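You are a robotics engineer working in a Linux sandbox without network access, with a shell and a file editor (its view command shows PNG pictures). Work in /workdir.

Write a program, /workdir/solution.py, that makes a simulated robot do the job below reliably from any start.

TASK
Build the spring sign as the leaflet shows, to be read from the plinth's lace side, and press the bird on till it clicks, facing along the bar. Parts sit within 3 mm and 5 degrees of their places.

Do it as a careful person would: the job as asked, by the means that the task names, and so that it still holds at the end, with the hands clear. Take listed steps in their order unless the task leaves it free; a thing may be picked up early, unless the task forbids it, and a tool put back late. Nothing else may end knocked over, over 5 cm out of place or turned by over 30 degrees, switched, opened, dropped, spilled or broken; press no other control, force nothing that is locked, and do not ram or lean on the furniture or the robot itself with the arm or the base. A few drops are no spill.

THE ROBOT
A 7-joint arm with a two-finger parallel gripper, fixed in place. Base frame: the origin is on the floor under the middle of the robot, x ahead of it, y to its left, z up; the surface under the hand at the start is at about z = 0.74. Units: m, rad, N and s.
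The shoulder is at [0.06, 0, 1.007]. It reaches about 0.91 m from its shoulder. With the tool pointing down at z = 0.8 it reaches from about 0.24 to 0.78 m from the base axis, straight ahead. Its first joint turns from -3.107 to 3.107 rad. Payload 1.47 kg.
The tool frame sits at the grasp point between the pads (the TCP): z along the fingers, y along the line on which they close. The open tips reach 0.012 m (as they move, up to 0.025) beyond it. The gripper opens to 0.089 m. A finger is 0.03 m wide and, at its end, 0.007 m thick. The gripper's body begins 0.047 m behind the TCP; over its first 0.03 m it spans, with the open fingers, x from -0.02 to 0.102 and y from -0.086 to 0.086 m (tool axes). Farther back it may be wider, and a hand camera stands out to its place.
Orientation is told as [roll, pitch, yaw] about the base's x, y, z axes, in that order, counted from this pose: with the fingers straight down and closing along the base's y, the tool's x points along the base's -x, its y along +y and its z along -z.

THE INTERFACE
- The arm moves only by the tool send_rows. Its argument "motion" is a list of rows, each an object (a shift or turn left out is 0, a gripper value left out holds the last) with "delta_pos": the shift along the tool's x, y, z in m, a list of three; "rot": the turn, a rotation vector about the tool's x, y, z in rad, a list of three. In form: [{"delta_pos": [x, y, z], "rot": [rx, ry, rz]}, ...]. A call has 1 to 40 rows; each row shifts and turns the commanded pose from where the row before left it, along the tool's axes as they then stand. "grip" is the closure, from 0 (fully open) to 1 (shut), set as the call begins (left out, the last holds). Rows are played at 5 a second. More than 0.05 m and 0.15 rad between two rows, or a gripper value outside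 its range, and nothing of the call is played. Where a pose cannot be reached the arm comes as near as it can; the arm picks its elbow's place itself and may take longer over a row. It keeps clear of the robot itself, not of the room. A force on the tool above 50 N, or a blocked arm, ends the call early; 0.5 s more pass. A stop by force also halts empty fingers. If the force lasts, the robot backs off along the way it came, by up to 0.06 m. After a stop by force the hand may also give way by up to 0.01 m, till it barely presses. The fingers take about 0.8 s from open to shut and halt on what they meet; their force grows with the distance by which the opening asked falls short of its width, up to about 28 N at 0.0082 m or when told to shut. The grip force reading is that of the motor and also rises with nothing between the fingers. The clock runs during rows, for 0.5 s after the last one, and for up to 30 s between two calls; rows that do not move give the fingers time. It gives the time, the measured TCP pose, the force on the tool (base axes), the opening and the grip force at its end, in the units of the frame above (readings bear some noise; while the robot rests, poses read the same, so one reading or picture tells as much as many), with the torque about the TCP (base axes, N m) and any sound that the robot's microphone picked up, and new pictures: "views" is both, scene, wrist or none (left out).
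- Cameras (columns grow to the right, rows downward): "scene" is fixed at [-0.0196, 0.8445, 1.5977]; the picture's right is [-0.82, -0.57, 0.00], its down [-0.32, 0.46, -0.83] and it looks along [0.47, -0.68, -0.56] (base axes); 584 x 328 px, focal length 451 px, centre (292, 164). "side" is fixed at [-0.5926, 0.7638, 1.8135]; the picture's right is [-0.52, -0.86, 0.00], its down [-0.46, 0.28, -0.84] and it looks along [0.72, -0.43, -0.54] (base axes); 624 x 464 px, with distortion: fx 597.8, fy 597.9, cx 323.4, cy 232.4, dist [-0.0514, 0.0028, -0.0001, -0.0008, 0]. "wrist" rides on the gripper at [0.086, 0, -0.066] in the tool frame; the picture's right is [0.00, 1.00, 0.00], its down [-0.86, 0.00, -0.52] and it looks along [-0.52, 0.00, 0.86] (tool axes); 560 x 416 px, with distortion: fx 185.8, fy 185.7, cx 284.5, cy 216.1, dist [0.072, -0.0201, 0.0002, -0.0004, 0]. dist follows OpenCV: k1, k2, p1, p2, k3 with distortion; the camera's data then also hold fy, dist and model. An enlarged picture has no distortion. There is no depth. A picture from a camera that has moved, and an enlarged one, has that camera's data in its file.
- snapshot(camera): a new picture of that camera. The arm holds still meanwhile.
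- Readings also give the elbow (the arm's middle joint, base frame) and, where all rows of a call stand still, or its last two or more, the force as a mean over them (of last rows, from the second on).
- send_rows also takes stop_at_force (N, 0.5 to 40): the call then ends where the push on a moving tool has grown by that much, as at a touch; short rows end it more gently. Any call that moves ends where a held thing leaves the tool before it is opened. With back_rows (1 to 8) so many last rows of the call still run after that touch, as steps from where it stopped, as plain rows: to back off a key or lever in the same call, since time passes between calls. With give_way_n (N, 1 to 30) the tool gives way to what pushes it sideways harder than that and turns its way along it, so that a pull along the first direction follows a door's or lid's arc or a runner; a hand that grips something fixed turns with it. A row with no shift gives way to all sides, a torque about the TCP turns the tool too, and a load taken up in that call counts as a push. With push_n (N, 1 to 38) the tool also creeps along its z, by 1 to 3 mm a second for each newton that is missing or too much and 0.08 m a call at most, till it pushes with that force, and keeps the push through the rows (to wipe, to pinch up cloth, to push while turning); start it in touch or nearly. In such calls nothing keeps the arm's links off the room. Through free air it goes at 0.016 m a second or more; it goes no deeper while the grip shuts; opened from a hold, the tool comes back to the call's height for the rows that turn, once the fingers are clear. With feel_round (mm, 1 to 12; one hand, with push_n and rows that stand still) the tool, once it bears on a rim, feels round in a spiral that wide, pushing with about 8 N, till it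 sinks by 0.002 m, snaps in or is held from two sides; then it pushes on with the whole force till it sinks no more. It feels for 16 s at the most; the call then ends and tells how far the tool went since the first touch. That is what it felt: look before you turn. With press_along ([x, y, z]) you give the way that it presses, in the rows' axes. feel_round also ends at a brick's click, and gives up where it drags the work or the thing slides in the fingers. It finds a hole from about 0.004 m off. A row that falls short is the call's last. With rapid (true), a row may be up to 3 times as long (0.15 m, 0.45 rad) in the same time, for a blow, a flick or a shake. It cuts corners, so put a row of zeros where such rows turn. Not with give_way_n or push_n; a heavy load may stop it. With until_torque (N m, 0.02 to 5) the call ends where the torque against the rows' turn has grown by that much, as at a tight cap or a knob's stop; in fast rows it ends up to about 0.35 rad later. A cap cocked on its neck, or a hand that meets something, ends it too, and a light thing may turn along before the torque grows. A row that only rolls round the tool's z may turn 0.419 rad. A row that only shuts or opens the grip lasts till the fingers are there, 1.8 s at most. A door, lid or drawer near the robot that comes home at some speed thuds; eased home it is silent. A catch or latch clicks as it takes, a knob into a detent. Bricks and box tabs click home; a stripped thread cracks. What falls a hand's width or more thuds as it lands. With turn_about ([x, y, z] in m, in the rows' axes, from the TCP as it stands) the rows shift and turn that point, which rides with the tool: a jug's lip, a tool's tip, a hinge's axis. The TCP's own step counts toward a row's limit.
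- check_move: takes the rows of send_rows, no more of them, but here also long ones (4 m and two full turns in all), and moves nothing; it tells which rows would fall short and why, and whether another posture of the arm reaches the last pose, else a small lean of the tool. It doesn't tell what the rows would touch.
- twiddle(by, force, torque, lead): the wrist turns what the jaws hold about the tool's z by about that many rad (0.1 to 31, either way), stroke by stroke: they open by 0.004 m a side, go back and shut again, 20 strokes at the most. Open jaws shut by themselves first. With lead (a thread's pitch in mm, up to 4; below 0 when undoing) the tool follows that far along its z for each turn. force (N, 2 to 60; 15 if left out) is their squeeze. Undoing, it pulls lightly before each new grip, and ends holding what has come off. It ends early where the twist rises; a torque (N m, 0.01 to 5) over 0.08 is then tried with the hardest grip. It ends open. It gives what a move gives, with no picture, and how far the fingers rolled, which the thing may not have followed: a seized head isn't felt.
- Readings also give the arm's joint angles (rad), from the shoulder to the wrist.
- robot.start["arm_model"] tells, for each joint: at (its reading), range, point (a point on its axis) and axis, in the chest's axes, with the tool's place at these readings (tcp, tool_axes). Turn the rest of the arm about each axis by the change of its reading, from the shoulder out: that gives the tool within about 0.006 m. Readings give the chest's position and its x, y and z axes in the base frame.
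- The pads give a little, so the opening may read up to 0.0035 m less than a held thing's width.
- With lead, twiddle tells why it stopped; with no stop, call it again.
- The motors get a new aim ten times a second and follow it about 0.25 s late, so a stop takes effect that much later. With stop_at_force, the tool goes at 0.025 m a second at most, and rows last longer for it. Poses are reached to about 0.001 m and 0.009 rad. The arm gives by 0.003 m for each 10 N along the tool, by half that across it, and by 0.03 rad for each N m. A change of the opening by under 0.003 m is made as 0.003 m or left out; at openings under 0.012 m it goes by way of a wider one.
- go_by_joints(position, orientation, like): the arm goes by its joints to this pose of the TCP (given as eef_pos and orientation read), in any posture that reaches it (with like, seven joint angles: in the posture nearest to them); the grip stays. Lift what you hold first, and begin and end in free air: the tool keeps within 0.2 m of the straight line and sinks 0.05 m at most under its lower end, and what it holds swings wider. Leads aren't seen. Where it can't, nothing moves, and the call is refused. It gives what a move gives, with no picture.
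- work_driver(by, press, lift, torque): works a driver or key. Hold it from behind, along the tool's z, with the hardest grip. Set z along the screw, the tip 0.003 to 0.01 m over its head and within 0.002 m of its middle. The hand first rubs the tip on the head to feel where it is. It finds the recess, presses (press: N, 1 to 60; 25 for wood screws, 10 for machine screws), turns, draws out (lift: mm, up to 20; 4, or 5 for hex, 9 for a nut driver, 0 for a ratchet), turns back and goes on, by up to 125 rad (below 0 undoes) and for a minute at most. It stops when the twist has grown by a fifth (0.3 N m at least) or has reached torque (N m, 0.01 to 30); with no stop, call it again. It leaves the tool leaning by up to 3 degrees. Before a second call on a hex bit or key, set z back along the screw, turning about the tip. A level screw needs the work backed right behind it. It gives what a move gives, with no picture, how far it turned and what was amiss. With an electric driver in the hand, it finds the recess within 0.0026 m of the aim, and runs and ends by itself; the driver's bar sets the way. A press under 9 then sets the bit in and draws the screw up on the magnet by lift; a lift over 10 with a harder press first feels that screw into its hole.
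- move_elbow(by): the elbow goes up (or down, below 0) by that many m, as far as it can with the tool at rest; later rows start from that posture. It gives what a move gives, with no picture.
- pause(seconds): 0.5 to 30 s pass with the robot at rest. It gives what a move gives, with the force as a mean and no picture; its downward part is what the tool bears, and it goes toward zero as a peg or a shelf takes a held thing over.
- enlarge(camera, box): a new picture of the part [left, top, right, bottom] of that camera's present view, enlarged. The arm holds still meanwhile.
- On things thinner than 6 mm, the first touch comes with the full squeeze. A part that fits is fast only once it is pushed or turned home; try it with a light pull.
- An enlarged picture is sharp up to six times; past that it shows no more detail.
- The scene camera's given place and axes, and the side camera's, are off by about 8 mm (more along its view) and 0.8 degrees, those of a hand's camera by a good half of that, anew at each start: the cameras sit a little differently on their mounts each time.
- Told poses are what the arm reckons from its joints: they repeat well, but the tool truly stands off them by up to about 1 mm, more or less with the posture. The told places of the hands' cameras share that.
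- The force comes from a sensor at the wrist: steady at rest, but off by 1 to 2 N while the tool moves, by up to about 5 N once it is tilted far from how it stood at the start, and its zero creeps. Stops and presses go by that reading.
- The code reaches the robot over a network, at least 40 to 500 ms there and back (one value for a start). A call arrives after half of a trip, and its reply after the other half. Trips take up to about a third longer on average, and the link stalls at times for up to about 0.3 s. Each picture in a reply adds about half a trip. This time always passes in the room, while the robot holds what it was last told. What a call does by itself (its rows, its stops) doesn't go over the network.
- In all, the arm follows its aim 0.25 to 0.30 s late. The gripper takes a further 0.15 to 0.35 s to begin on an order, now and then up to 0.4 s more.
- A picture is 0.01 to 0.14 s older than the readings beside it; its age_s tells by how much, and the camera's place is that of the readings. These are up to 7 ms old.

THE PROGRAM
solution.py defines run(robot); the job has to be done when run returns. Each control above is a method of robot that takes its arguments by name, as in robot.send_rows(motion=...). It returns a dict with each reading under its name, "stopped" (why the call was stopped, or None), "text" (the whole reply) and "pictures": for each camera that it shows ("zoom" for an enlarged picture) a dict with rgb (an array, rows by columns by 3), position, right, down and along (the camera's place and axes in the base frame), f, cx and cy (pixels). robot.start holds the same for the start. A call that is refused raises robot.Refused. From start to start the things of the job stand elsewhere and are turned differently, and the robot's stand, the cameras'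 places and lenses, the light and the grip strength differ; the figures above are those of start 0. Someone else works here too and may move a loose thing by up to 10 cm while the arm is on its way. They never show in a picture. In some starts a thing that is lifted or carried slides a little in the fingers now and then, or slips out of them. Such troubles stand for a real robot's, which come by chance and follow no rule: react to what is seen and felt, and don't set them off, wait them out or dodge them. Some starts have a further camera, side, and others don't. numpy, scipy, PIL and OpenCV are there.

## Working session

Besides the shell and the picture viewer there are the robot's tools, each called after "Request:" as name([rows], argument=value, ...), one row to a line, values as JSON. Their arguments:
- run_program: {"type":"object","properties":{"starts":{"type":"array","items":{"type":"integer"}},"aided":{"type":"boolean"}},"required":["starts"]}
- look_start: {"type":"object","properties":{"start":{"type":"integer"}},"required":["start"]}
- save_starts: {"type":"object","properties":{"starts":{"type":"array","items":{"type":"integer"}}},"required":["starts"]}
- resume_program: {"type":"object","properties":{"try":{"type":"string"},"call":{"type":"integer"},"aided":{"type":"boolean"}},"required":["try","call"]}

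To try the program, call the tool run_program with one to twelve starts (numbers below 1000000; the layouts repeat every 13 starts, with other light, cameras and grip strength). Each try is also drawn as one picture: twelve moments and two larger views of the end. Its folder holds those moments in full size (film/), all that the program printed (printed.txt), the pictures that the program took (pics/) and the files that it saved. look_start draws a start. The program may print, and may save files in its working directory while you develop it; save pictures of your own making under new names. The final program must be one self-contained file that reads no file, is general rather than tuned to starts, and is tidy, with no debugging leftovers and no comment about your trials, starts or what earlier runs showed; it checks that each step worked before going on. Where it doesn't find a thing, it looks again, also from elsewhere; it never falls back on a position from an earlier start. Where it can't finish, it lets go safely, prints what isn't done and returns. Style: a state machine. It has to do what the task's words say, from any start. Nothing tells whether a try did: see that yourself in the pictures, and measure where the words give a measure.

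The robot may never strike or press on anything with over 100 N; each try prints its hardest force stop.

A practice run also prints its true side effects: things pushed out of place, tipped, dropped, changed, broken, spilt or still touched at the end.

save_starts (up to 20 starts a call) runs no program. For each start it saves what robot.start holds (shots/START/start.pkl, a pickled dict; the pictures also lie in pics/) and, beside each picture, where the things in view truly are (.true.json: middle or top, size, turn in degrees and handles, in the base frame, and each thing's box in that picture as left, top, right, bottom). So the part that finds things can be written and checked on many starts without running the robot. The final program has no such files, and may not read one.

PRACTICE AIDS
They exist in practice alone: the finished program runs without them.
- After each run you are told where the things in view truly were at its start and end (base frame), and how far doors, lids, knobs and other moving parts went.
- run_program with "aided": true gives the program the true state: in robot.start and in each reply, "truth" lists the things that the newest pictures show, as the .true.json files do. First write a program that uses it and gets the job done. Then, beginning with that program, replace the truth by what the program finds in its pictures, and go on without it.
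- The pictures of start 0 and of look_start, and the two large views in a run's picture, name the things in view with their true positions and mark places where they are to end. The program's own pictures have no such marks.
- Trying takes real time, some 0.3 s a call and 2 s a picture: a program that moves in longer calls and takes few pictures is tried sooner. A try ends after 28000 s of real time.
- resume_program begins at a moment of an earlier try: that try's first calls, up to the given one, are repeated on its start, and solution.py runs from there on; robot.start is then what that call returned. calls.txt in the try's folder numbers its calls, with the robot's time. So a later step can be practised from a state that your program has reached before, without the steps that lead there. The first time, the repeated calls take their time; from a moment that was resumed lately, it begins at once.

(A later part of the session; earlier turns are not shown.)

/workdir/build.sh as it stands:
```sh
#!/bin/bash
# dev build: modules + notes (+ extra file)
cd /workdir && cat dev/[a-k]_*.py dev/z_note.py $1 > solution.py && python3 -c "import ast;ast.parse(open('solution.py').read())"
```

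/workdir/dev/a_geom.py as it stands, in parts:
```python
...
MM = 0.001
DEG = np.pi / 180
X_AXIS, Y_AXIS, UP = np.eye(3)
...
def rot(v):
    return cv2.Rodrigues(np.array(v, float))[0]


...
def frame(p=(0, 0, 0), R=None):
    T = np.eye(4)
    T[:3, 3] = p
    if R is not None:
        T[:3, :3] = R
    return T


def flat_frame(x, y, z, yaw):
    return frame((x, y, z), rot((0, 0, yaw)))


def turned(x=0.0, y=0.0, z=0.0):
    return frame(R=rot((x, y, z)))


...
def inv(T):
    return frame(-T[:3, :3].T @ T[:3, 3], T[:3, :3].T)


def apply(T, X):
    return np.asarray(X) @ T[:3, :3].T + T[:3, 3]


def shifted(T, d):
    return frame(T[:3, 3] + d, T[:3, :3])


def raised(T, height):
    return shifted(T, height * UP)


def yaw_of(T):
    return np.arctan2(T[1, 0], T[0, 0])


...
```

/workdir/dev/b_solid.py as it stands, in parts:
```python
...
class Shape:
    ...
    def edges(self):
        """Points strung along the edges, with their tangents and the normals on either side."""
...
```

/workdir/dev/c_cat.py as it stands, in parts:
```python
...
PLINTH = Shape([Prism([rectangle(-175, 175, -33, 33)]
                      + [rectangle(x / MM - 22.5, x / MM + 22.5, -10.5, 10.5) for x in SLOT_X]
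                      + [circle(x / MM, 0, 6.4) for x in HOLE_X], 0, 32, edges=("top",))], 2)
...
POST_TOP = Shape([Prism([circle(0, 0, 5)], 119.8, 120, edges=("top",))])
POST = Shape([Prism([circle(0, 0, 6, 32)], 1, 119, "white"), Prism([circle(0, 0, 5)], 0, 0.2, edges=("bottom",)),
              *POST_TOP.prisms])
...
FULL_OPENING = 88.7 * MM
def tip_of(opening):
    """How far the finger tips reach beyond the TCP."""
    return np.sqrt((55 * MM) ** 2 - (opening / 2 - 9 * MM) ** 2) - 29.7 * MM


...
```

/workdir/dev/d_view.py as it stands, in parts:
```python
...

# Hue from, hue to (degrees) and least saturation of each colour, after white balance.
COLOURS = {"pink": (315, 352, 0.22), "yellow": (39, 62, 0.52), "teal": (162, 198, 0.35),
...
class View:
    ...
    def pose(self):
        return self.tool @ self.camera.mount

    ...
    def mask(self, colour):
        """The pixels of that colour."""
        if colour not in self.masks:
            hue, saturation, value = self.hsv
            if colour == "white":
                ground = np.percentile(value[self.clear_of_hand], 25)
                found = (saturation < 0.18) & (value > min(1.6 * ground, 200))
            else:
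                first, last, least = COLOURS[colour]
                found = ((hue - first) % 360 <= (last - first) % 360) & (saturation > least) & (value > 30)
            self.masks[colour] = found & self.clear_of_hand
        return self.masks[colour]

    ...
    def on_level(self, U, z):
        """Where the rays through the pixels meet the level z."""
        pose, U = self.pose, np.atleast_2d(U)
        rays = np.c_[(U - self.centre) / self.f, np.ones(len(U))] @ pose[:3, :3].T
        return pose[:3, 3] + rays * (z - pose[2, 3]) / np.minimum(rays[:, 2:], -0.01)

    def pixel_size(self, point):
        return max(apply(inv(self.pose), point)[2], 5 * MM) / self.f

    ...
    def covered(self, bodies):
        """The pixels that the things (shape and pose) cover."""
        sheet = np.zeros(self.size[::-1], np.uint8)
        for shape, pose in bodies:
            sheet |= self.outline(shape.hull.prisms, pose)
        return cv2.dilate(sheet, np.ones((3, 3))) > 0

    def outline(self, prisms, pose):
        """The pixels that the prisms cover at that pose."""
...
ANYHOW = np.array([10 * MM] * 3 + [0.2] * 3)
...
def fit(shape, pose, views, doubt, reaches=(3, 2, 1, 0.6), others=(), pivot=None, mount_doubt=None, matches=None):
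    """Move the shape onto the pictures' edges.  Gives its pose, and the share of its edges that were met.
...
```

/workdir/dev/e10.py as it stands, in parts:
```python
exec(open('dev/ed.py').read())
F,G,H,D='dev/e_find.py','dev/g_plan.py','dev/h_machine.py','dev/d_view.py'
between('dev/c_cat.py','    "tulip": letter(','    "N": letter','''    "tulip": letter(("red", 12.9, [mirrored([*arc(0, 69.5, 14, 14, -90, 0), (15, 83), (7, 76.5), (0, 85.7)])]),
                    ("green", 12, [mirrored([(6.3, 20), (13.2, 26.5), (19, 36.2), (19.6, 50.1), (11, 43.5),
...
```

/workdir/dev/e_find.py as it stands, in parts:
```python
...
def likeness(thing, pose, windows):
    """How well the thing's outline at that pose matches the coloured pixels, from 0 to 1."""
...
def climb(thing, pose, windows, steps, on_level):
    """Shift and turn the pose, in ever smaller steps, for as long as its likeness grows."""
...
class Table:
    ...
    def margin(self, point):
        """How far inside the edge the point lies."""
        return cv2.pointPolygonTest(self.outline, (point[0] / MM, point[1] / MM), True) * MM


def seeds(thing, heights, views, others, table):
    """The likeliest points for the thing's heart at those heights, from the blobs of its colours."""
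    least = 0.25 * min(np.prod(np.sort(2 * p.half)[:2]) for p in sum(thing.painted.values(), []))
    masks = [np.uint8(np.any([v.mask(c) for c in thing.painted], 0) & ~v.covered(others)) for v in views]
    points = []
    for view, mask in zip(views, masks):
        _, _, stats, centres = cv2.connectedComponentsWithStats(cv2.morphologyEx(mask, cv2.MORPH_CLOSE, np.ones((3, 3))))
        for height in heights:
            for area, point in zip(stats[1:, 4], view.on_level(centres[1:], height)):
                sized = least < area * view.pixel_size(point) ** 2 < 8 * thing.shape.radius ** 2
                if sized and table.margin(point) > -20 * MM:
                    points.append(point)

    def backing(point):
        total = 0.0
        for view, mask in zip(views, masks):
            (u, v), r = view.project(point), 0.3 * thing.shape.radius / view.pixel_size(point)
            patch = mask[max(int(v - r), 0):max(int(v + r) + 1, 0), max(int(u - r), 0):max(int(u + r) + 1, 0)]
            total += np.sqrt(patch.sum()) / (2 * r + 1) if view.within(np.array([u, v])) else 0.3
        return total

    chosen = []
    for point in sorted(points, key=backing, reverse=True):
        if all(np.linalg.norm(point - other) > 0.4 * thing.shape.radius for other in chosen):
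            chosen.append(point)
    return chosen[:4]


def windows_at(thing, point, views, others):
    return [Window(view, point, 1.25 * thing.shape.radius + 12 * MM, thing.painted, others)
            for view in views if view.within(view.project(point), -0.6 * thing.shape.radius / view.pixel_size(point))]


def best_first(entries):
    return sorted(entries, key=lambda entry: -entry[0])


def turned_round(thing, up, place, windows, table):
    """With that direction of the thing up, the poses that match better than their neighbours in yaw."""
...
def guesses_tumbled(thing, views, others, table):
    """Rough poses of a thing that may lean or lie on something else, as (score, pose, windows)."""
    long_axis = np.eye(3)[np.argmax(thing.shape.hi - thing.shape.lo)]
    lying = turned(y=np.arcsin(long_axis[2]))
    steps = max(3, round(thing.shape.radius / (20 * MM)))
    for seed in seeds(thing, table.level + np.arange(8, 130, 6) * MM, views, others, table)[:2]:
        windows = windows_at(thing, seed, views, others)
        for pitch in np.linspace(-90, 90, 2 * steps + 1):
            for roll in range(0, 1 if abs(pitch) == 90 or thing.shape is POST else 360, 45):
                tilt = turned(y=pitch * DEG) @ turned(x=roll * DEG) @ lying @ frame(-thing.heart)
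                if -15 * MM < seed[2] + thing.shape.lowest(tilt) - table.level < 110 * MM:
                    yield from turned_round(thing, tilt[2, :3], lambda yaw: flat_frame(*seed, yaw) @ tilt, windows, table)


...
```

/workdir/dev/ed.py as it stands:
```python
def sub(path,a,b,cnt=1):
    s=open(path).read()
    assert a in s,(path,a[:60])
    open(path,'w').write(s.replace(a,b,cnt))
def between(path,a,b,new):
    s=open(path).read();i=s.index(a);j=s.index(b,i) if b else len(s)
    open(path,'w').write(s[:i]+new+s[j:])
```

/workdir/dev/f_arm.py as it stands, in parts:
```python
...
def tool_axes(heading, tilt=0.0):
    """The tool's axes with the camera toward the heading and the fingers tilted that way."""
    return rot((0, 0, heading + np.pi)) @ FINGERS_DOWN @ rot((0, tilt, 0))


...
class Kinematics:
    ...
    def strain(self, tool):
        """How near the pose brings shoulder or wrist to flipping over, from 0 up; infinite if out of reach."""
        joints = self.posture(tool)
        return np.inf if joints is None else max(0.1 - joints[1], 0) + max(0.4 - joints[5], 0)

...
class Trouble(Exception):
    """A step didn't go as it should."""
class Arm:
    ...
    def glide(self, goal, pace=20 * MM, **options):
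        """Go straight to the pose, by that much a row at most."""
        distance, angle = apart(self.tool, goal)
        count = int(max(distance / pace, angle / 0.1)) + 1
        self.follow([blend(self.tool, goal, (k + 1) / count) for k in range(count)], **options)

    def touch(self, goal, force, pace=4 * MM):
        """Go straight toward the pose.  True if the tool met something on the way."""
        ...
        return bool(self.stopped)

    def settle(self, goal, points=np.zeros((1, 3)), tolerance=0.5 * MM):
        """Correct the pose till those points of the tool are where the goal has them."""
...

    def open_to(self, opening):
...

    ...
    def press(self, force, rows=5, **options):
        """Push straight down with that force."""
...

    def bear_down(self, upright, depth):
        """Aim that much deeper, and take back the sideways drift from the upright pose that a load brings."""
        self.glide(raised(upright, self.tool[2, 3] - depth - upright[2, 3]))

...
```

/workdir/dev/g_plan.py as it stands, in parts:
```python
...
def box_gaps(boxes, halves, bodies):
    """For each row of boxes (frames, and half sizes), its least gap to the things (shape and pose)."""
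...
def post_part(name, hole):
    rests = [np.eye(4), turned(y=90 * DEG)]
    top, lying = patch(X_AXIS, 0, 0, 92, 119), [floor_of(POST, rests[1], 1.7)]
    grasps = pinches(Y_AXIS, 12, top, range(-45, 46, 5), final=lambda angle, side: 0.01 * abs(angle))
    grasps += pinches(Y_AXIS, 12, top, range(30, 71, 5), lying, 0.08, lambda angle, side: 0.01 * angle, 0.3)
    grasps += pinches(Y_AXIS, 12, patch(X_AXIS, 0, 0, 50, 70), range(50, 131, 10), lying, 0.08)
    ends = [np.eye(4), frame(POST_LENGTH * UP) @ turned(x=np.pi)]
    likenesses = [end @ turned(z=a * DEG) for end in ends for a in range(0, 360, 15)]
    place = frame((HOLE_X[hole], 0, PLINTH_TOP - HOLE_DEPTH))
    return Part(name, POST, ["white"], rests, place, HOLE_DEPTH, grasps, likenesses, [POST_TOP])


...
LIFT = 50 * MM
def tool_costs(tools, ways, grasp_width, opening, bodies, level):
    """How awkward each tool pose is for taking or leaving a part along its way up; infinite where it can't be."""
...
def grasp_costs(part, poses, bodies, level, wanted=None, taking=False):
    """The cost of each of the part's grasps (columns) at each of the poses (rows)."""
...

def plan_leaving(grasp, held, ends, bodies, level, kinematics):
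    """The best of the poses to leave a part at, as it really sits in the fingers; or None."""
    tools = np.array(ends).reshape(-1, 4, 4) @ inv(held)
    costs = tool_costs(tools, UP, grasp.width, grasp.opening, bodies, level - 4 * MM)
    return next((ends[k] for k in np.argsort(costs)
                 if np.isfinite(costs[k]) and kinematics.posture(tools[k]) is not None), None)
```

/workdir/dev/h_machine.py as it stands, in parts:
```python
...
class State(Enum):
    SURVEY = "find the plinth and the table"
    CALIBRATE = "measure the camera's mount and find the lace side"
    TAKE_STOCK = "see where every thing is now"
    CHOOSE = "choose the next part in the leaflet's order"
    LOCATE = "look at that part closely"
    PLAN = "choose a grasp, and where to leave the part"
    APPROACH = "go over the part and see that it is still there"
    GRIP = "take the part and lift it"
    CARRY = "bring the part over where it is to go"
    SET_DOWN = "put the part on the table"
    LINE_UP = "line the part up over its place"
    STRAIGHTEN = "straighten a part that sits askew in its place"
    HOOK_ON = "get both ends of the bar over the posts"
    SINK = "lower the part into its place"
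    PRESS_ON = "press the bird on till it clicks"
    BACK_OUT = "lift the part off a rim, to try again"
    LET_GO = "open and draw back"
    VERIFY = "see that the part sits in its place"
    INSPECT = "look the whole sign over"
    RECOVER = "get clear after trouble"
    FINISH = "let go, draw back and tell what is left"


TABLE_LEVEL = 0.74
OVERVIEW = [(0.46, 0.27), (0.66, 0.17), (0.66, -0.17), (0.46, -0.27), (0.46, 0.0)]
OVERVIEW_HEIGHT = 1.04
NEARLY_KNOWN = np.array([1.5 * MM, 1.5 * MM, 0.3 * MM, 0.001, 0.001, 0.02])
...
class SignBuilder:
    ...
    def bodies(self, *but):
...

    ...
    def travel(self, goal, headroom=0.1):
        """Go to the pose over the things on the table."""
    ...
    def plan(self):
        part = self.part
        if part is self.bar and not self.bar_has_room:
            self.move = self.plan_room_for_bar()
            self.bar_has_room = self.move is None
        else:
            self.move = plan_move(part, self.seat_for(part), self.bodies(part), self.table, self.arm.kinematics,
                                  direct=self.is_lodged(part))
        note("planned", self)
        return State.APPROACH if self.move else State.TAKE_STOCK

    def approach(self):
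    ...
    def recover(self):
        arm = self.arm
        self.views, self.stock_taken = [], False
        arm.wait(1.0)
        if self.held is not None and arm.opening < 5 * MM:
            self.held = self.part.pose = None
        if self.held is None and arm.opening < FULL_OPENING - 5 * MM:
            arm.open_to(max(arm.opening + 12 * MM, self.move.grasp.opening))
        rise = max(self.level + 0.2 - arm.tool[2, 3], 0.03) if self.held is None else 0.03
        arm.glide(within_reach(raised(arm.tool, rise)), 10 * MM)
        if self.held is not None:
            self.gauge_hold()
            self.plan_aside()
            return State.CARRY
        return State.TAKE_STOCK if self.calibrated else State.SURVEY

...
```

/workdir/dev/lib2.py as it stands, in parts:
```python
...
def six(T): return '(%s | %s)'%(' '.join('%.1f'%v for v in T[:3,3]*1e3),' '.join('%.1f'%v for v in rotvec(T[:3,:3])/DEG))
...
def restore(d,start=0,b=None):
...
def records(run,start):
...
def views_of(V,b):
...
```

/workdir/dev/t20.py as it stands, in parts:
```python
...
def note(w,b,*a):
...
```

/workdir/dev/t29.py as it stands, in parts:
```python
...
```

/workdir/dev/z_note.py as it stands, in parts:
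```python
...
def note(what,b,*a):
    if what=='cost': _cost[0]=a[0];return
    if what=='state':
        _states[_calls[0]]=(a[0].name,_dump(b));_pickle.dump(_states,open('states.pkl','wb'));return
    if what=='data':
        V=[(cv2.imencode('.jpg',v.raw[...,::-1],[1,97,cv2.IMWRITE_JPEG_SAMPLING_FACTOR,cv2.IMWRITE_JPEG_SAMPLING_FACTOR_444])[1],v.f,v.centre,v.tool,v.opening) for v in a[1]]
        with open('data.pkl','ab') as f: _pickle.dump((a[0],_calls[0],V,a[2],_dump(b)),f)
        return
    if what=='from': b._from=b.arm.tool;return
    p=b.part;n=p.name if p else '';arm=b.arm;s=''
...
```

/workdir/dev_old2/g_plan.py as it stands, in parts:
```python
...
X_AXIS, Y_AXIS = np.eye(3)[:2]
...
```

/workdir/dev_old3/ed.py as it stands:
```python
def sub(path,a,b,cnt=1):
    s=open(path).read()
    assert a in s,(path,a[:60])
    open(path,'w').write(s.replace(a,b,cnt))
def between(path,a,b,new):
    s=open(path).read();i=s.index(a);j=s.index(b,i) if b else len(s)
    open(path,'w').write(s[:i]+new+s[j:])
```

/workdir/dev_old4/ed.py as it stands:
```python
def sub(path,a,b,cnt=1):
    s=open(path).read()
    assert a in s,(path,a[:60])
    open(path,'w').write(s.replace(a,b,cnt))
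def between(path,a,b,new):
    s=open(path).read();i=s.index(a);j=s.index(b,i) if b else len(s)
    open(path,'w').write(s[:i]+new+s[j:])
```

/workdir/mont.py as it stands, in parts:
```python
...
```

View /workdir/v/a.jpg

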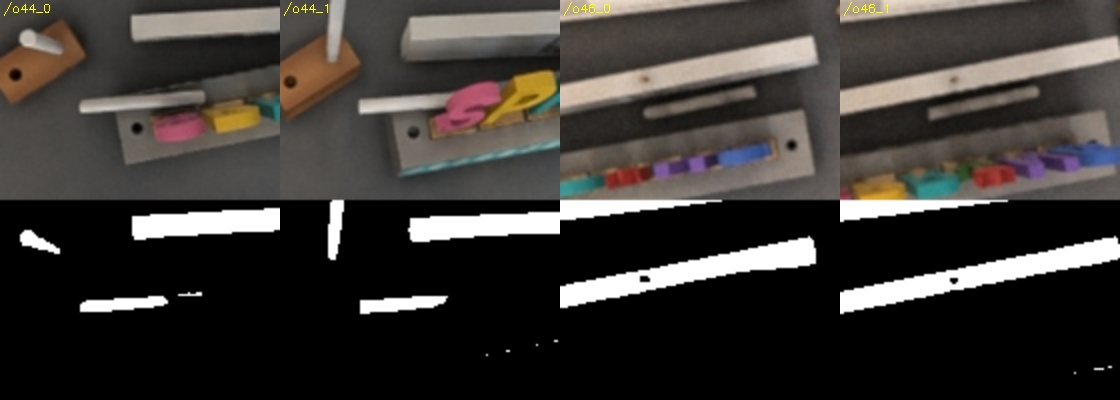

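```bash
cd /workdir && cat > /tmp/e5.py <<'EOF'
exec(open('dev/ed.py').read())
H='dev/h_machine.py';G='dev/g_plan.py';E='dev/e_find.py';D='dev/d_view.py';C='dev/c_cat.py'
sub(D,'''            else:
                first, last, least''','''            elif colour == "pale":    # white, or a narrow stripe that is paler than what lies beside it
                width = 2 * int(11 * MM / self.pixel_size(self.on_level(self.size / 2, TABLE_LEVEL)[0])) + 3
                beside = cv2.morphologyEx(value, cv2.MORPH_OPEN, np.ones((width, width)))
                found = self.mask("white") | (saturation < 0.2) & (value > 1.3 * beside + 5)
            else:
                first, last, least''')
sub(H,'TABLE_LEVEL = 0.74\n','')
sub(D,'''# Hue from''','''TABLE_LEVEL = 0.74

# Hue from''')
sub(C,'1, 119, "white")','1, 119, "pale")')
sub(G,'POST, ["white"]','POST, ["pale"]')
sub(E,'''    long_axis = np.eye(3)''','''    others = [(shape, pose) for shape, pose in others if shape is not PLINTH]
    long_axis = np.eye(3)''')
sub(E,'views, others, table)[:2]:','views, others, table):')
EOF
python3 /tmp/e5.py; export OMP_NUM_THREADS=1; (python3 dev/t29.py 021 46 "right post" 337 6 > /tmp/b.txt; ) & sleep 3; python3 dev/t29.py 021 44 "left post" 294 6 > /tmp/a.txt; wait; cat /tmp/a.txt /tmp/b.txt | cut -c1-100 | awk '/^[0-9]/{n=0} n++<3'
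```

```text
309 stock 2s 
   0.14 0.32 (834.1 658.8 739.5 | 0.0 0.0 103.0) up [0. 0. 1.] 
   0.14 0.32 (834.1 658.8 739.5 | -0.0 0.0 -122.0) up [ 0. -0.  1.] 
320 stock 2s 
   0.18 0.32 (991.2 464.6 740.2 | -76.7 37.7 77.1) up [-0.93 -0.29  0.22] 
   0.18 0.32 (950.6 574.5 766.0 | 72.4 76.3 -37.3) up [-0.93  0.29 -0.22] 
332 stock 2s 
   0.14 0.29 (837.7 658.8 739.5 | 0.0 0.0 105.3) up [0. 0. 1.] 
   0.14 0.29 (837.7 658.8 739.5 | 0.0 0.0 15.3) up [-0.  0.  1.] 
343 stock 2s 
   0.29 0.52 (290.1 548.9 745.5 | -8.6 89.7 8.6) up [-1.  0.  0.] 
   0.29 0.52 (407.9 571.7 745.5 | 121.5 11.7 -121.5) up [-1. -0. -0.] 
347 locate 1s 
   0.16 0.35 (465.9 582.1 745.5 | -16.8 88.9 16.8) up [-1.  0. -0.] 
   0.16 0.33 (577.3 626.7 745.5 | 115.3 22.3 -115.3) up [-1. -0.  0.] 
357 stock 2s 
   0.14 0.31 (881.9 653.7 739.5 | 0.0 -0.0 129.3) up [ 0. -0.  1.] 
   0.14 0.31 (881.9 653.7 739.5 | 0.0 -0.0 84.3) up [0. 0. 1.] 
351 stock 1s 
   0.71 0.90 (720.5 -107.4 746.1 | -78.0 63.2 78.0) up [-1.  0.  0.] 
   0.71 0.90 (695.6 10.0 746.1 | 60.4 74.5 -60.4) up [-1. -0. -0.] 
363 stock 1s 
   0.73 0.89 (694.8 10.2 746.1 | 60.3 74.6 -60.3) up [-1.  0. -0.] 
   0.73 0.89 (720.0 -107.1 746.1 | -78.1 63.1 78.1) up [-1. -0.  0.] 
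375 stock 1s 
   0.66 0.88 (695.4 9.7 746.1 | 60.4 74.6 -60.4) up [-1.  0. -0.] 
   0.66 0.88 (720.3 -107.7 746.0 | -78.0 63.2 78.0) up [-1. -0.  0.] 
387 stock 1s 
   0.74 0.88 (720.4 -107.6 746.1 | -78.1 63.1 78.1) up [-1. -0. -0.] 
   0.74 0.88 (695.2 9.7 746.1 | 60.3 74.6 -60.3) up [-1.  0.  0.] 
399 stock 1s 
   0.71 0.92 (720.2 -107.3 746.1 | -78.1 63.1 78.1) up [-1. -0.  0.] 
   0.71 0.92 (695.1 10.1 746.1 | 60.3 74.6 -60.3) up [-1.  0. -0.] 
410 stock 1s 
   0.64 0.86 (720.0 -106.6 746.1 | -78.1 63.1 78.1) up [-1.  0.  0.] 
   0.64 0.86 (694.8 10.7 746.1 | 60.3 74.6 -60.3) up [-1. -0. -0.] 
```

```bash
cd /workdir && cat > dev/t32.py <<'EOF'
exec(open('dev/lib2.py').read())
for kind,call,V,prior,d in records('021',44):
    if kind=='stock' and call>294: break
b=restore(d,44);views=views_of(V,b);p=b.posts[0];p.pose=None
others=b.bodies();red=[o for o in others if o[0] is not PLINTH]
print(b.table.outline[:,0].astype(int).tolist())
print(np.array(seeds(p,b.level+np.arange(8,130,6)*MM,views,red,b.table))*1e3)
seed=np.array([.633,.155,.778]);W=windows_at(p,seed,views,red)
r=best_first(turned_round(p,np.array([1,0,0]),lambda yaw:flat_frame(*seed,yaw)@turned(y=np.pi/2)@frame(-p.heart),W,b.table))
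q=climb(p,r[0][1],W,.75*MM*np.array([8,4,2,1]),False);q,s=fit(POST,q,views,ANYHOW,others=others)
print(r[0][0],six(q),s,likeness(p,q,W),likeness(p,q,windows_at(p,seed,views,others)))
ims=[np.vstack([v.raw[...,::-1],cv2.cvtColor(np.uint8(v.mask('pale')&~v.covered(red))*255,cv2.COLOR_GRAY2BGR)]) for v in views[:4]]
cv2.imwrite('v/a.jpg',cv2.resize(np.hstack(ims),None,fx=.55,fy=.55,interpolation=cv2.INTER_AREA))
EOF
OMP_NUM_THREADS=1 python3 dev/t32.py
```

```text
[[1119, -364], [1119, -347], [1115, -323], [967, 449], [924, 654], [922, 658], [907, 659], [683, 619], [176, 517], [167, 514], [159, 512], [151, 489], [151, 467], [157, 430], [176, 330], [318, -395], [325, -428], [346, -512], [348, -519], [365, -519], [390, -515], [854, -427], [1009, -394], [1113, -367]]
[[403.13 575.4  747.53]
 [405.83 548.26 765.53]
 [785.99 613.81 825.53]
 [804.96 634.22 807.53]]
0.5806538289296911 (637.9 95.3 779.5 | -47.5 -93.6 -87.2) 0.7579909126542621 0.6990202362421025 0.6687562330816356
```

View /workdir/v/a.jpg

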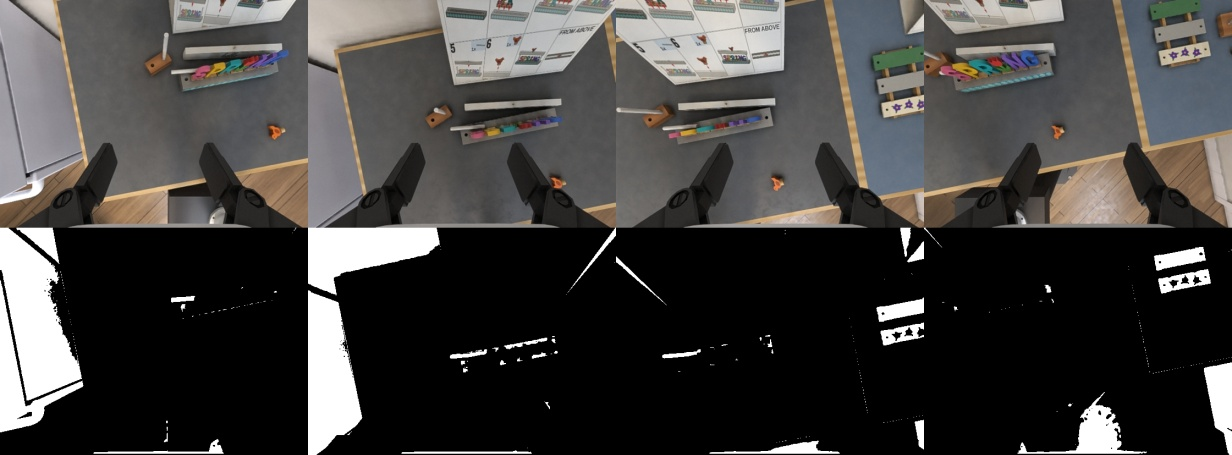

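```bash
cd /workdir && cat > /tmp/e6.py <<'EOF'
exec(open('dev/ed.py').read())
H='dev/h_machine.py';G='dev/g_plan.py';E='dev/e_find.py';D='dev/d_view.py';C='dev/c_cat.py'
between(E,'''    masks = [np.uint8(np.any([v.mask(c)''','''    def backing(point):''','''    masks, points = [], []
    for view in views:
        mask = np.uint8(np.any([view.mask(colour) for colour in thing.painted], 0) & ~view.covered(others))
        _, labels, stats, centres = cv2.connectedComponentsWithStats(cv2.morphologyEx(mask, cv2.MORPH_CLOSE, np.ones((3, 3))))
        areas = stats[:, 4] * np.array([view.pixel_size(point) for point in view.on_level(centres, heights[0])]) ** 2
        small = areas < 8 * thing.shape.radius ** 2
        masks.append(mask & small[labels])
        points += [point for height in heights for point in view.on_level(centres, height)[small & (areas > least)]
                   if table.margin(point) > -10 * MM]

''')
sub(G,'''def plan_leaving(''','''def fingertip_poses(part):
    """Tool poses that set the shut fingertips on top of the part."""
    X, shape = apply(part.pose, part.shape.edges[0]), part.shape
    length = np.where(shape.hi - shape.lo == max(shape.hi - shape.lo), shape.hi - shape.lo, 0)
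    leans = [np.zeros(3)] + [tilt * rot((0, 0, a * DEG)) @ X_AXIS for tilt in (0.3, 0.6, 0.9) for a in range(0, 360, 45)]
    along, poses = yaw_of(frame(part.pose[:3, :3] @ length)[:, ::-1]), []
    for share in (0, 0.15, -0.15, 0.3, -0.3):
        spot = apply(part.pose, shape.middle + share * length)
        near = X[np.linalg.norm((X - spot)[:, :2], axis=1) < 12 * MM]
        if len(near):
            top = near[near[:, 2] > near[:, 2].max() - MM].mean(0)
            for lean, heading in product(leans, along + np.arange(4) * np.pi / 2):
                R = rot(lean) @ tool_axes(heading)
                lowest = np.r_[np.clip(-5 * R[2, :2], -1, 1) * (13 * MM, 5 * MM), tip_of(0)]
                poses.append((abs(share), frame(top - R @ lowest, R)))
    return np.array([off for off, _ in poses]), np.array([pose for _, pose in poses])


def plan_drag(part, bodies, table, kinematics):
    """Where to set the fingertips on a part that can't be grasped, and how far to draw it; or None."""
    def gaps(shift):
        way = np.array([shifted(part.pose, s * shift) for s in np.linspace(0, 1, 9)])
        return box_gaps(way[:, None] @ part.shape.boxes, part.shape.halves, bodies)

    shifts = [far * MM * rot((0, 0, a * DEG)) @ X_AXIS for far in (25, 50, 90, 140) for a in range(0, 360, 15)]
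    shifts = [shift for shift in shifts if gaps(shift).min() > min(gaps(shift)[0], 3 * MM) - MM
              and table.margin(apply(part.pose, part.shape.middle) + shift) > 70 * MM]
    takings = grasp_costs(part, [shifted(part.pose, shift) for shift in shifts], bodies, table.level, taking=True)
    worth = [min(taking.min(), 9) + 12 * np.linalg.norm(shift) - 80 * gaps(shift)[-1] for shift, taking in zip(shifts, takings)]
    off_middle, tools = fingertip_poses(part)
    options = []
    for k in np.argsort(worth)[:8]:
        costs = [tool_costs(tools + frame(s * shifts[k]) - np.eye(4), UP, 0, 0, bodies, table.level) for s in (0, 0.3, 0.6, 1)]
        options += [(worth[k] + cost, tool, shifts[k]) for cost, tool in zip(np.max(costs, 0) + 5 * off_middle, tools)
                    if np.isfinite(cost)]
    return next(((tool, shift) for _, tool, shift in sorted(options, key=lambda option: option[0])
                 if kinematics.strain(tool) + kinematics.strain(shifted(tool, shift)) < 0.3), None)


def plan_leaving(''')
sub(G,'along, poses = yaw_of(frame(part.pose[:3, :3] @ length)[:, ::-1]), []','along, poses = np.arctan2(*(part.pose[1::-1, :3] @ length)), []')
sub(H,'''    APPROACH = ''','''    DRAG = "draw a part that can't be grasped into the open"
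    APPROACH = ''')
sub(H,'''        return State.APPROACH if self.move else State.TAKE_STOCK
''','''        return State.APPROACH if self.move else State.DRAG if self.bar_has_room else State.CHOOSE

    def drag(self):
        arm, part = self.arm, self.part
        plan = plan_drag(part, self.bodies(part), self.table, arm.kinematics)
        if plan is None:
            raise Trouble(f"the {part.name} is out of the hand's reach")
        tool, shift = plan
        note("drag", self, tool, shift / MM)
        arm.open_to(0)
        self.travel(raised(tool, LIFT))
        arm.settle(raised(tool, 12 * MM), tolerance=MM)
        if not arm.touch(raised(tool, -12 * MM), 2, 2 * MM):
            raise Trouble(f"the fingertips didn't meet the {part.name}")
        note("touched", self, inv(tool) @ arm.tool, arm.force)
        start = arm.tool
        arm.touch(shifted(start, shift), 12)
        note("dragged", self, frame(arm.tool[:3, 3] - start[:3, 3]), arm.force, arm.stopped)
        part.pose = shifted(part.pose, (arm.tool - start)[:3, 3] * (1, 1, 0))
        arm.glide(raised(arm.tool, LIFT), 10 * MM)
        return State.LOCATE
''')
sub(H,'if self.held is None and arm.opening < FULL_OPENING - 5 * MM:\n            arm.open_to(max','if self.held is None and 5 * MM < arm.opening < FULL_OPENING - 5 * MM:\n            arm.open_to(max')
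EOF
python3 /tmp/e6.py; ./build.sh; export OMP_NUM_THREADS=1; cat > dev/t33.py <<'EOF'
exec(open('dev/t20.py').read().split('run=sys.argv')[0])
run=sys.argv[1]
for st in map(int,sys.argv[2:]):
    S=pickle.load(open(f'runs/{run}_start{st}/states.pkl','rb'))
    N=[l for l in open(f'runs/{run}_start{st}/notes.txt') if 'planned' in l and 'none' in l]
    c=int(N[0].split()[1][1:]);k=max(x for x in S if x<=c)
    b=restore(S[k][1],st);t=time.time();p=b.part
    r=plan_drag(p,b.bodies(p),b.table,b.arm.kinematics)
    print(st,k,S[k][0],p.name,six(p.pose),r and (six(r[0]),r[1]*1e3,'tilt %d'%(np.arccos(-r[0][2,2])/DEG)),'%.1fs'%(time.time()-t))
EOF
python3 dev/t33.py 021 40 45 46 47 & python3 dev/t29.py 021 44 "left post" 294 8 | cut -c1-100 | awk '/^[0-9]/{n=0} n++<2'; wait
```

```text
40 359 TAKE_STOCK right post (558.8 286.8 745.4 | 66.5 70.9 -66.6) ('(570.1 228.3 778.3 | 166.5 5.3 17.2)', array([ 48.3 , -12.94,   0.  ]), 'tilt 17') 3.8s
45 85 TAKE_STOCK S (570.3 -52.0 762.4 | 79.4 64.4 -76.6) ('(563.8 -83.3 805.9 | 113.7 -139.6 -0.0)', array([-45.  ,  77.94,   0.  ]), 'tilt 0') 4.7s
46 498 TAKE_STOCK right post (1042.2 -127.6 746.1 | 125.8 3.1 -125.8) None 0.1s
47 136 TAKE_STOCK P (804.8 349.1 751.4 | -46.7 -101.4 95.3) None 1.0s
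309 stock 3s 
   0.43 0.73 (637.6 95.3 778.8 | -80.5 -46.6 -39.2) up [ 0.82 -0.57 -0.01] 
320 stock 3s 
   0.48 0.81 (637.5 95.0 778.3 | -19.2 -113.9 -110.9) up [ 0.4   0.92 -0.01] 
332 stock 3s 
   0.48 0.79 (638.0 95.1 777.9 | -59.9 -79.1 -73.2) up [ 0.98  0.18 -0.  ] 
343 stock 3s 
   0.42 0.71 (637.5 95.6 781.6 | -86.7 40.9 46.1) up [-0.82 -0.57 -0.04] 
347 locate 1s 
   0.13 0.41 (554.5 626.9 824.3 | -50.7 -126.3 51.5) up [ 0.27 -0.76 -0.6 ] 
357 stock 3s 
   0.47 0.79 (627.4 215.1 776.7 | 89.6 -11.3 18.7) up [0.33 0.94 0.  ] 
369 stock 3s 
   0.45 0.76 (627.8 214.9 777.2 | 86.7 23.9 -16.7) up [-0.44  0.9   0.01] 
380 stock 3s 
   0.41 0.70 (638.0 95.3 780.0 | -76.8 -55.9 -48.0) up [ 0.92 -0.39 -0.02] 
```

```bash
cd /workdir && cat > dev/t34.py <<'EOF'
exec(open('dev/lib2.py').read())
S=pickle.load(open('runs/021_start47/states.pkl','rb'));b=restore(S[136][1],47);p=b.part;B=b.bodies(p)
for t in (b.leaflet,b.holder,*b.posts): print(t.name,six(t.pose))
off,tools=fingertip_poses(p);print(len(tools))
for name,bb in (('all',B),('none',[]),('no leaflet',b.bodies(p,b.leaflet)),('no posts',b.bodies(p,*b.posts))):
    c=tool_costs(tools,UP,0,0,bb,b.level);g=grasp_costs(p,[p.pose],bb,b.level,taking=True);print(name,np.isfinite(c).sum(),c.min(),np.isfinite(g).sum())
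c=tool_costs(tools,UP,0,0,B,b.level)
for k in np.argsort(c)[:5]: print(six(tools[k]),tools[k][:3,2],c[k],b.arm.kinematics.strain(tools[k]))
EOF
OMP_NUM_THREADS=1 python3 dev/t34.py
```

```text
leaflet (829.0 37.1 742.6 | -0.0 -0.1 -75.7)
post holder (689.6 266.6 740.2 | 0.0 -0.0 -81.5)
left post (692.2 242.2 746.2 | -0.7 0.3 -81.5)
right post (685.2 291.5 746.1 | -0.4 0.3 -81.5)
500
all 1 1.8022437367768158 0
none 97 0.06319606988727144 15
no leaflet 1 1.8022437367768158 0
no posts 83 0.06319606988727144 10
(766.9 315.1 781.1 | -160.6 -59.3 -23.5) [ 0.21  0.21 -0.96] 1.8022437367768158 0
(797.9 321.9 779.5 | 50.5 -136.6 -63.9) [-0.55  0.55 -0.62] inf inf
(796.7 327.5 785.6 | -134.6 62.0 67.1) [-0.55  0.55 -0.62] inf inf
(797.9 321.9 779.5 | -122.7 -45.3 26.4) [-0.55  0.55 -0.62] inf inf
(796.7 327.5 785.6 | -54.4 -118.1 -21.8) [-0.55  0.55 -0.62] inf inf
```

```bash
cd /workdir && cat > /tmp/e7.py <<'EOF'
exec(open('dev/ed.py').read())
G='dev/g_plan.py'
sub(G,'for tilt in (0.3, 0.6, 0.9) for a in range(0, 360, 45)]','for tilt in (0.2, 0.4, 0.6, 0.85) for a in range(0, 360, 30)]')
sub(G,'along + np.arange(4) * np.pi / 2','along + np.arange(8) * np.pi / 4')
between(G,'''    off_middle, tools = fingertip_poses(part)''','''def plan_leaving(''','''    off_middle, tools = fingertip_poses(part)
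    costs = tool_costs(tools, UP, 0, 0, bodies, table.level) + 5 * off_middle
    handy, options = np.argsort(costs)[:min(np.isfinite(costs).sum(), 60)], []
    for shift, price in zip(shifts, prices):
        on_the_way = [tool_costs(tools[handy] + frame(s * shift) - np.eye(4), UP, 0, 0, bodies, table.level)
                      for s in (0.25, 0.5, 0.75, 1)]
        options += [(cost, tool, shift) for cost, tool in zip(price + costs[handy] + np.max(on_the_way, 0), tools[handy])
                    if np.isfinite(cost)]
    return next(((tool, shift) for _, tool, shift in sorted(options, key=lambda option: option[0])
                 if kinematics.strain(tool) + kinematics.strain(shifted(tool, shift)) < 0.3), None)


''')
sub(G,'''    worth = [min(taking.min(), 9) + 12 * np.linalg.norm(shift) - 80 * gaps(shift)[-1] for shift, taking in zip(shifts, takings)]
''','''    prices = [min(taking.min(), 12) + 12 * np.linalg.norm(shift) - 80 * gaps(shift)[-1]
              for shift, taking in zip(shifts, takings)]
''')
EOF
python3 /tmp/e7.py; export OMP_NUM_THREADS=1; python3 dev/t33.py 021 40 45 47; python3 mkresume.py 021 45 85 PLAN "b.stock_taken=True; b.parts[:]=b.parts[:1]; b.inspected=b.parts[:1]"
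```

```text
40 359 TAKE_STOCK right post (558.8 286.8 745.4 | 66.5 70.9 -66.6) ('(568.4 221.9 777.9 | 59.5 157.8 -2.7)', array([ 48.3 , -12.94,   0.  ]), 'tilt 11') 3.6s
45 85 TAKE_STOCK S (570.3 -52.0 762.4 | 79.4 64.4 -76.6) ('(563.8 -83.3 805.9 | 113.7 -139.6 -0.0)', array([-45.  ,  77.94,   0.  ]), 'tilt 0') 3.2s
47 136 TAKE_STOCK P (804.8 349.1 751.4 | -46.7 -101.4 95.3) ('(769.1 336.5 777.8 | 128.9 47.6 39.7)', array([-98.99,  98.99,   0.  ]), 'tilt 48') 1.6s
PLAN
```

Request:
resume_program(try="021_start45", call=85)

```text
start 45: the program ran to its end; ended at 346 s after 61 calls; force stops 0; side effects: none; picture: runs/022_start45/film.png
truly, at the start (base frame, m): pink letter middle [0.803, -0.265, 0.782], turned -74.0 degrees; yellow letter middle [0.397, 0.264, 0.782], turned -98.0 degrees; teal letter middle [0.756, -0.17, 0.782], turned 152.0 degrees; wooden tulip middle [0.473, 0.181, 0.783], turned -97.0 degrees; purple letter middle [0.581, -0.308, 0.782], turned 117.0 degrees; blue letter middle [0.702, 0.274, 0.782], turned -140.0 degrees; sign post middle [0.622, 0.341, 0.806], turned -74.0 degrees; sign post middle [0.636, 0.293, 0.806], turned -74.0 degrees; hello bar middle [0.704, 0.066, 0.762], turned -65.0 degrees; wooden bird middle [0.512, -0.132, 0.749], turned 56.0 degrees; post holder middle [0.629, 0.317, 0.752], turned -74.0 degrees
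truly, at the end (base frame, m): pink letter middle [0.615, 0.122, 0.798], turned -79.0 degrees; yellow letter middle [0.397, 0.264, 0.782], turned -98.0 degrees; teal letter middle [0.756, -0.17, 0.782], turned 152.0 degrees; wooden tulip middle [0.473, 0.181, 0.783], turned -97.0 degrees; purple letter middle [0.581, -0.308, 0.782], turned 117.0 degrees; blue letter middle [0.702, 0.274, 0.782], turned -140.0 degrees; sign post middle [0.622, 0.341, 0.806], turned -74.0 degrees; sign post middle [0.636, 0.293, 0.806], turned -74.0 degrees; hello bar middle [0.704, 0.066, 0.762], turned -65.0 degrees; wooden bird middle [0.512, -0.132, 0.749], turned 56.0 degrees; sign plinth middle [0.637, 0.004, 0.756], turned -79.0 degrees
The sign is built.
```

```bash
cd /workdir && ./nt 022 45 "drag|touched|located|planned|trouble|verified" 170 | cut -d' ' -f2-; python3 mkresume.py 021 47 136 PLAN "b.stock_taken=True; b.parts[:]=b.parts[:2]; b.inspected=b.parts[:2]"
```

```text
52 c86 planned S: none
55 c86 drag S: (563.8 -83.3 805.9 | 113.7 -139.6 0) [-45.   77.9   0. ]
59 c91 touched S: (-0.8 -0.4 -2.6 | -0.1 0.1 -0.3) [-0.6 -0.1  0.9]
60 c92 dragged S: (-45.6 77.2 0.2 | 0 0 0) [-0.1 -0.1  0.2] 
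66 c98 located S: lead 0.03 (569.3 -51.9 762.6 | 78.3 63.0 -78.2) #1 #2
73 c100 located S: lead 0.10 (569.6 -51.6 762.6 | 78.2 63.2 -78.0) #3 #4
75 c100 planned S: w12 final False cost 5.4 tilt 50>40 end (460.0 20.0 740.5 | 0 0 90.0)
c123 located S: lead 0.15 (459.4 17.1 740.5 | -0.1 -0.1 90.4) #8 #9
c123 planned S: w12 final True cost 0.1 tilt 0>0 end (614.3 122.4 756.8 | 0 0 -79.1)
c145 verified S: sup 0.87 off (0.3 0.6 -0.4 | -0.2 -0.1 -0.4) #13 #14
PLAN
```

Request:
resume_program(try="021_start47", call=136)

```text
start 47: the program ran to its end; ended at 1253 s after 285 calls; force stops 0; side effects: none; picture: runs/023_start47/film.png
truly, at the start (base frame, m): pink letter middle [0.855, -0.228, 0.782], turned 65.0 degrees; yellow letter middle [0.812, 0.355, 0.782], turned 130.0 degrees; teal letter middle [0.533, -0.15, 0.782], turned -135.0 degrees; wooden tulip middle [0.421, -0.026, 0.783], turned 103.0 degrees; purple letter middle [0.478, -0.08, 0.782], turned -67.0 degrees; blue letter middle [0.478, 0.201, 0.782], turned 52.0 degrees; sign post middle [0.689, 0.293, 0.806], turned -82.0 degrees; sign post middle [0.696, 0.244, 0.806], turned -82.0 degrees; hello bar middle [0.752, -0.052, 0.762], turned -85.0 degrees; wooden bird middle [0.488, -0.22, 0.749], turned -176.0 degrees; sign plinth middle [0.637, 0.005, 0.756], turned -79.0 degrees; post holder middle [0.692, 0.268, 0.752], turned -82.0 degrees
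truly, at the end (base frame, m): pink letter middle [0.615, 0.122, 0.798], turned -79.0 degrees; yellow letter middle [0.74, 0.335, 0.749], turned 128.0 degrees; teal letter middle [0.533, -0.15, 0.782], turned -135.0 degrees; wooden tulip middle [0.421, -0.026, 0.783], turned 103.0 degrees; purple letter middle [0.478, -0.08, 0.782], turned -67.0 degrees; blue letter middle [0.478, 0.201, 0.782], turned 52.0 degrees; sign post middle [0.685, 0.286, 0.806], turned -70.0 degrees; sign post middle [0.695, 0.243, 0.806], turned -79.0 degrees; hello bar middle [0.752, -0.052, 0.762], turned -85.0 degrees; wooden bird middle [0.488, -0.22, 0.749], turned -176.0 degrees; sign plinth middle [0.637, 0.005, 0.756], turned -79.0 degrees
Trouble while trying to take the part and lift it: stopped in row 5: the held thing left the tool
Not done: P.
```

```bash
cd /workdir; ./nt 023 47 "drag|touched|located|planned|trouble|closed" 150 | cut -d' ' -f2- | head -30; ./nt 023 47 "drag P" 100 | wc -l
```

```text
91 c137 planned P: none
92 c137 drag P: (769.1 336.5 777.8 | 128.9 47.6 39.7) [-99.  99.   0.]
97 c141 touched P: (0.6 0.1 -0.4 | 0.2 -0.3 0.1) [-0.9  0.4  1. ]
99 c142 dragged P: (-99.4 98.3 -1.5 | 0 0 0) [-0.8  0.7 -0.1] 
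c148 located P: lead 0.00 None #1 #2
c162 located P: lead 0.54 (802.9 351.1 751.4 | -47.1 -101.0 94.9) #3 #4
c162 planned P: w44 final False cost 11.4 tilt 23>23 end (604.7 354.2 751.4 | -84.1 -48.6 45.6)
c174 closed P: w 44.0 err (0.2 -0.1 -0.5 | -0.2 0.1 -0.1) F [-0.3  0.4  0.7] q [ 0.3  1.2  0.2  0.9 -0.1  0.7 -0.3]
c175 trouble P: GRIP stopped in row 5: the held thing left the tool at (781.1 332.6 812.4 | -158.8 -57.8 -33.6) from (672.4 305.9 876.3 | 151.4 -9
c193 located P: lead 0.50 (804.4 356.0 751.4 | -48.1 -100.2 94.1) #6 #7
c193 planned P: none
c193 drag P: (765.6 334.1 781.5 | 7.3 133.9 -27.4) [-63.6  63.6   0. ]
c198 touched P: (-0.7 0 -0.9 | 0 0.1 0.1) [-1.   0.4  0.8]
c199 dragged P: (-63.9 62.5 -1.2 | 0 0 0) [-1.1  0.5  0.9] 
c205 located P: lead 0.42 (802.3 357.0 751.5 | -47.9 -100.4 94.2) #8 #9
c205 planned P: none
c205 drag P: (756.1 327.2 778.5 | 98.5 88.7 18.5) [-63.6  63.6   0. ]
c209 touched P: (0.5 0 0.6 | 0 0 -0.3) [-1.4  0.4  1.3]
c210 dragged P: (-63.8 64.5 -1.4 | 0 0 0) [-0.8 -0.3  0.5] 
c216 located P: lead 0.47 (799.8 357.6 751.4 | -47.7 -100.5 94.4) #10 #11
c216 planned P: none
c216 drag P: (753.8 327.8 778.5 | 98.3 88.9 18.4) [-63.6  63.6   0. ]
c222 touched P: (0.7 0.1 0.7 | -0.1 0 0) [-1.6 -0.3  1.6]
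c223 dragged P: (-64.7 62.4 -0.6 | 0 0 0) [-1.1  0.1  0.5] 
c229 located P: lead 0.47 (797.6 358.0 751.4 | -48.1 -100.1 94.0) #12 #13
c229 planned P: none
c229 drag P: (751.1 328.5 778.4 | 98.8 88.4 18.7) [-63.6  63.6   0. ]
c233 touched P: (0.8 -0.3 0.5 | 0.1 0 0.1) [-0.8  0.4  1.3]
c234 dragged P: (-64.1 61.6 -0.2 | 0 0 0) [-1.3 -0.3  0.6] 
c240 located P: lead 0.41 (794.2 359.0 751.4 | -48.2 -100.1 94.0) #14 #15
20
```

```bash
cd /workdir && cat > /tmp/e8.py <<'EOF'
exec(open('dev/ed.py').read())
H='dev/h_machine.py';F='dev/f_arm.py'
sub(H,'''        start = arm.tool
        arm.touch(shifted(start, shift), 12)
''','''        arm.press(5, rows=4)
        start = arm.tool
        note("touched", self, inv(tool) @ arm.tool, arm.force)
        arm.wipe(shift, 5)
''')
sub(F,'''    def bear_down(''','''    def wipe(self, shift, force):
        """Draw the tool along by the shift while it pushes down, till something stands in the way."""
        strokes, idle = int(np.linalg.norm(shift) / (20 * MM)) + 1, self.force
        for _ in range(strokes):
            self.glide(shifted(self.tool, shift / strokes), 5 * MM, push_n=force, press_along=(-self.tool[2, :3]).tolist())
            note("wiped", None, self.tool, self.force)
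            if np.linalg.norm((self.force - idle)[:2]) > 2 * force:
                break

    def bear_down(''')
sub('dev/z_note.py',"    if what=='cost':","    if what=='wiped':\n        open('notes.txt','a').write('    wiped %s F %s\\n'%(a[0][:3,3]*1e3,a[1]));return\n    if what=='cost':")
EOF
python3 /tmp/e8.py; python3 mkresume.py 021 47 136 PLAN "b.stock_taken=True; b.parts[:]=b.parts[:2]; b.inspected=b.parts[:2]; globals()['PATIENCE']=5"
```

```text
PLAN
```

Request:
resume_program(try="021_start47", call=136)

```text
start 47: the program ran to its end; ended at 356 s after 2 calls; force stops 0; side effects: none; picture: runs/024_start47/film.png
truly, at the start (base frame, m): pink letter middle [0.855, -0.228, 0.782], turned 65.0 degrees; yellow letter middle [0.812, 0.355, 0.782], turned 130.0 degrees; teal letter middle [0.533, -0.15, 0.782], turned -135.0 degrees; wooden tulip middle [0.421, -0.026, 0.783], turned 103.0 degrees; purple letter middle [0.478, -0.08, 0.782], turned -67.0 degrees; blue letter middle [0.478, 0.201, 0.782], turned 52.0 degrees; sign post middle [0.689, 0.293, 0.806], turned -82.0 degrees; sign post middle [0.696, 0.244, 0.806], turned -82.0 degrees; hello bar middle [0.752, -0.052, 0.762], turned -85.0 degrees; wooden bird middle [0.488, -0.22, 0.749], turned -176.0 degrees; sign plinth middle [0.637, 0.005, 0.756], turned -79.0 degrees; post holder middle [0.692, 0.268, 0.752], turned -82.0 degrees
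truly, at the end (base frame, m): pink letter middle [0.615, 0.122, 0.798], turned -79.0 degrees; yellow letter middle [0.772, 0.322, 0.749], turned 130.0 degrees; teal letter middle [0.533, -0.15, 0.782], turned -135.0 degrees; wooden tulip middle [0.421, -0.026, 0.783], turned 103.0 degrees; purple letter middle [0.478, -0.08, 0.782], turned -67.0 degrees; blue letter middle [0.478, 0.201, 0.782], turned 52.0 degrees; sign post middle [0.689, 0.293, 0.806], turned -82.0 degrees; sign post middle [0.696, 0.244, 0.806], turned -82.0 degrees; hello bar middle [0.752, -0.052, 0.762], turned -85.0 degrees; wooden bird middle [0.488, -0.22, 0.749], turned -176.0 degrees; sign plinth middle [0.637, 0.005, 0.756], turned -79.0 degrees
Not done: P.
```

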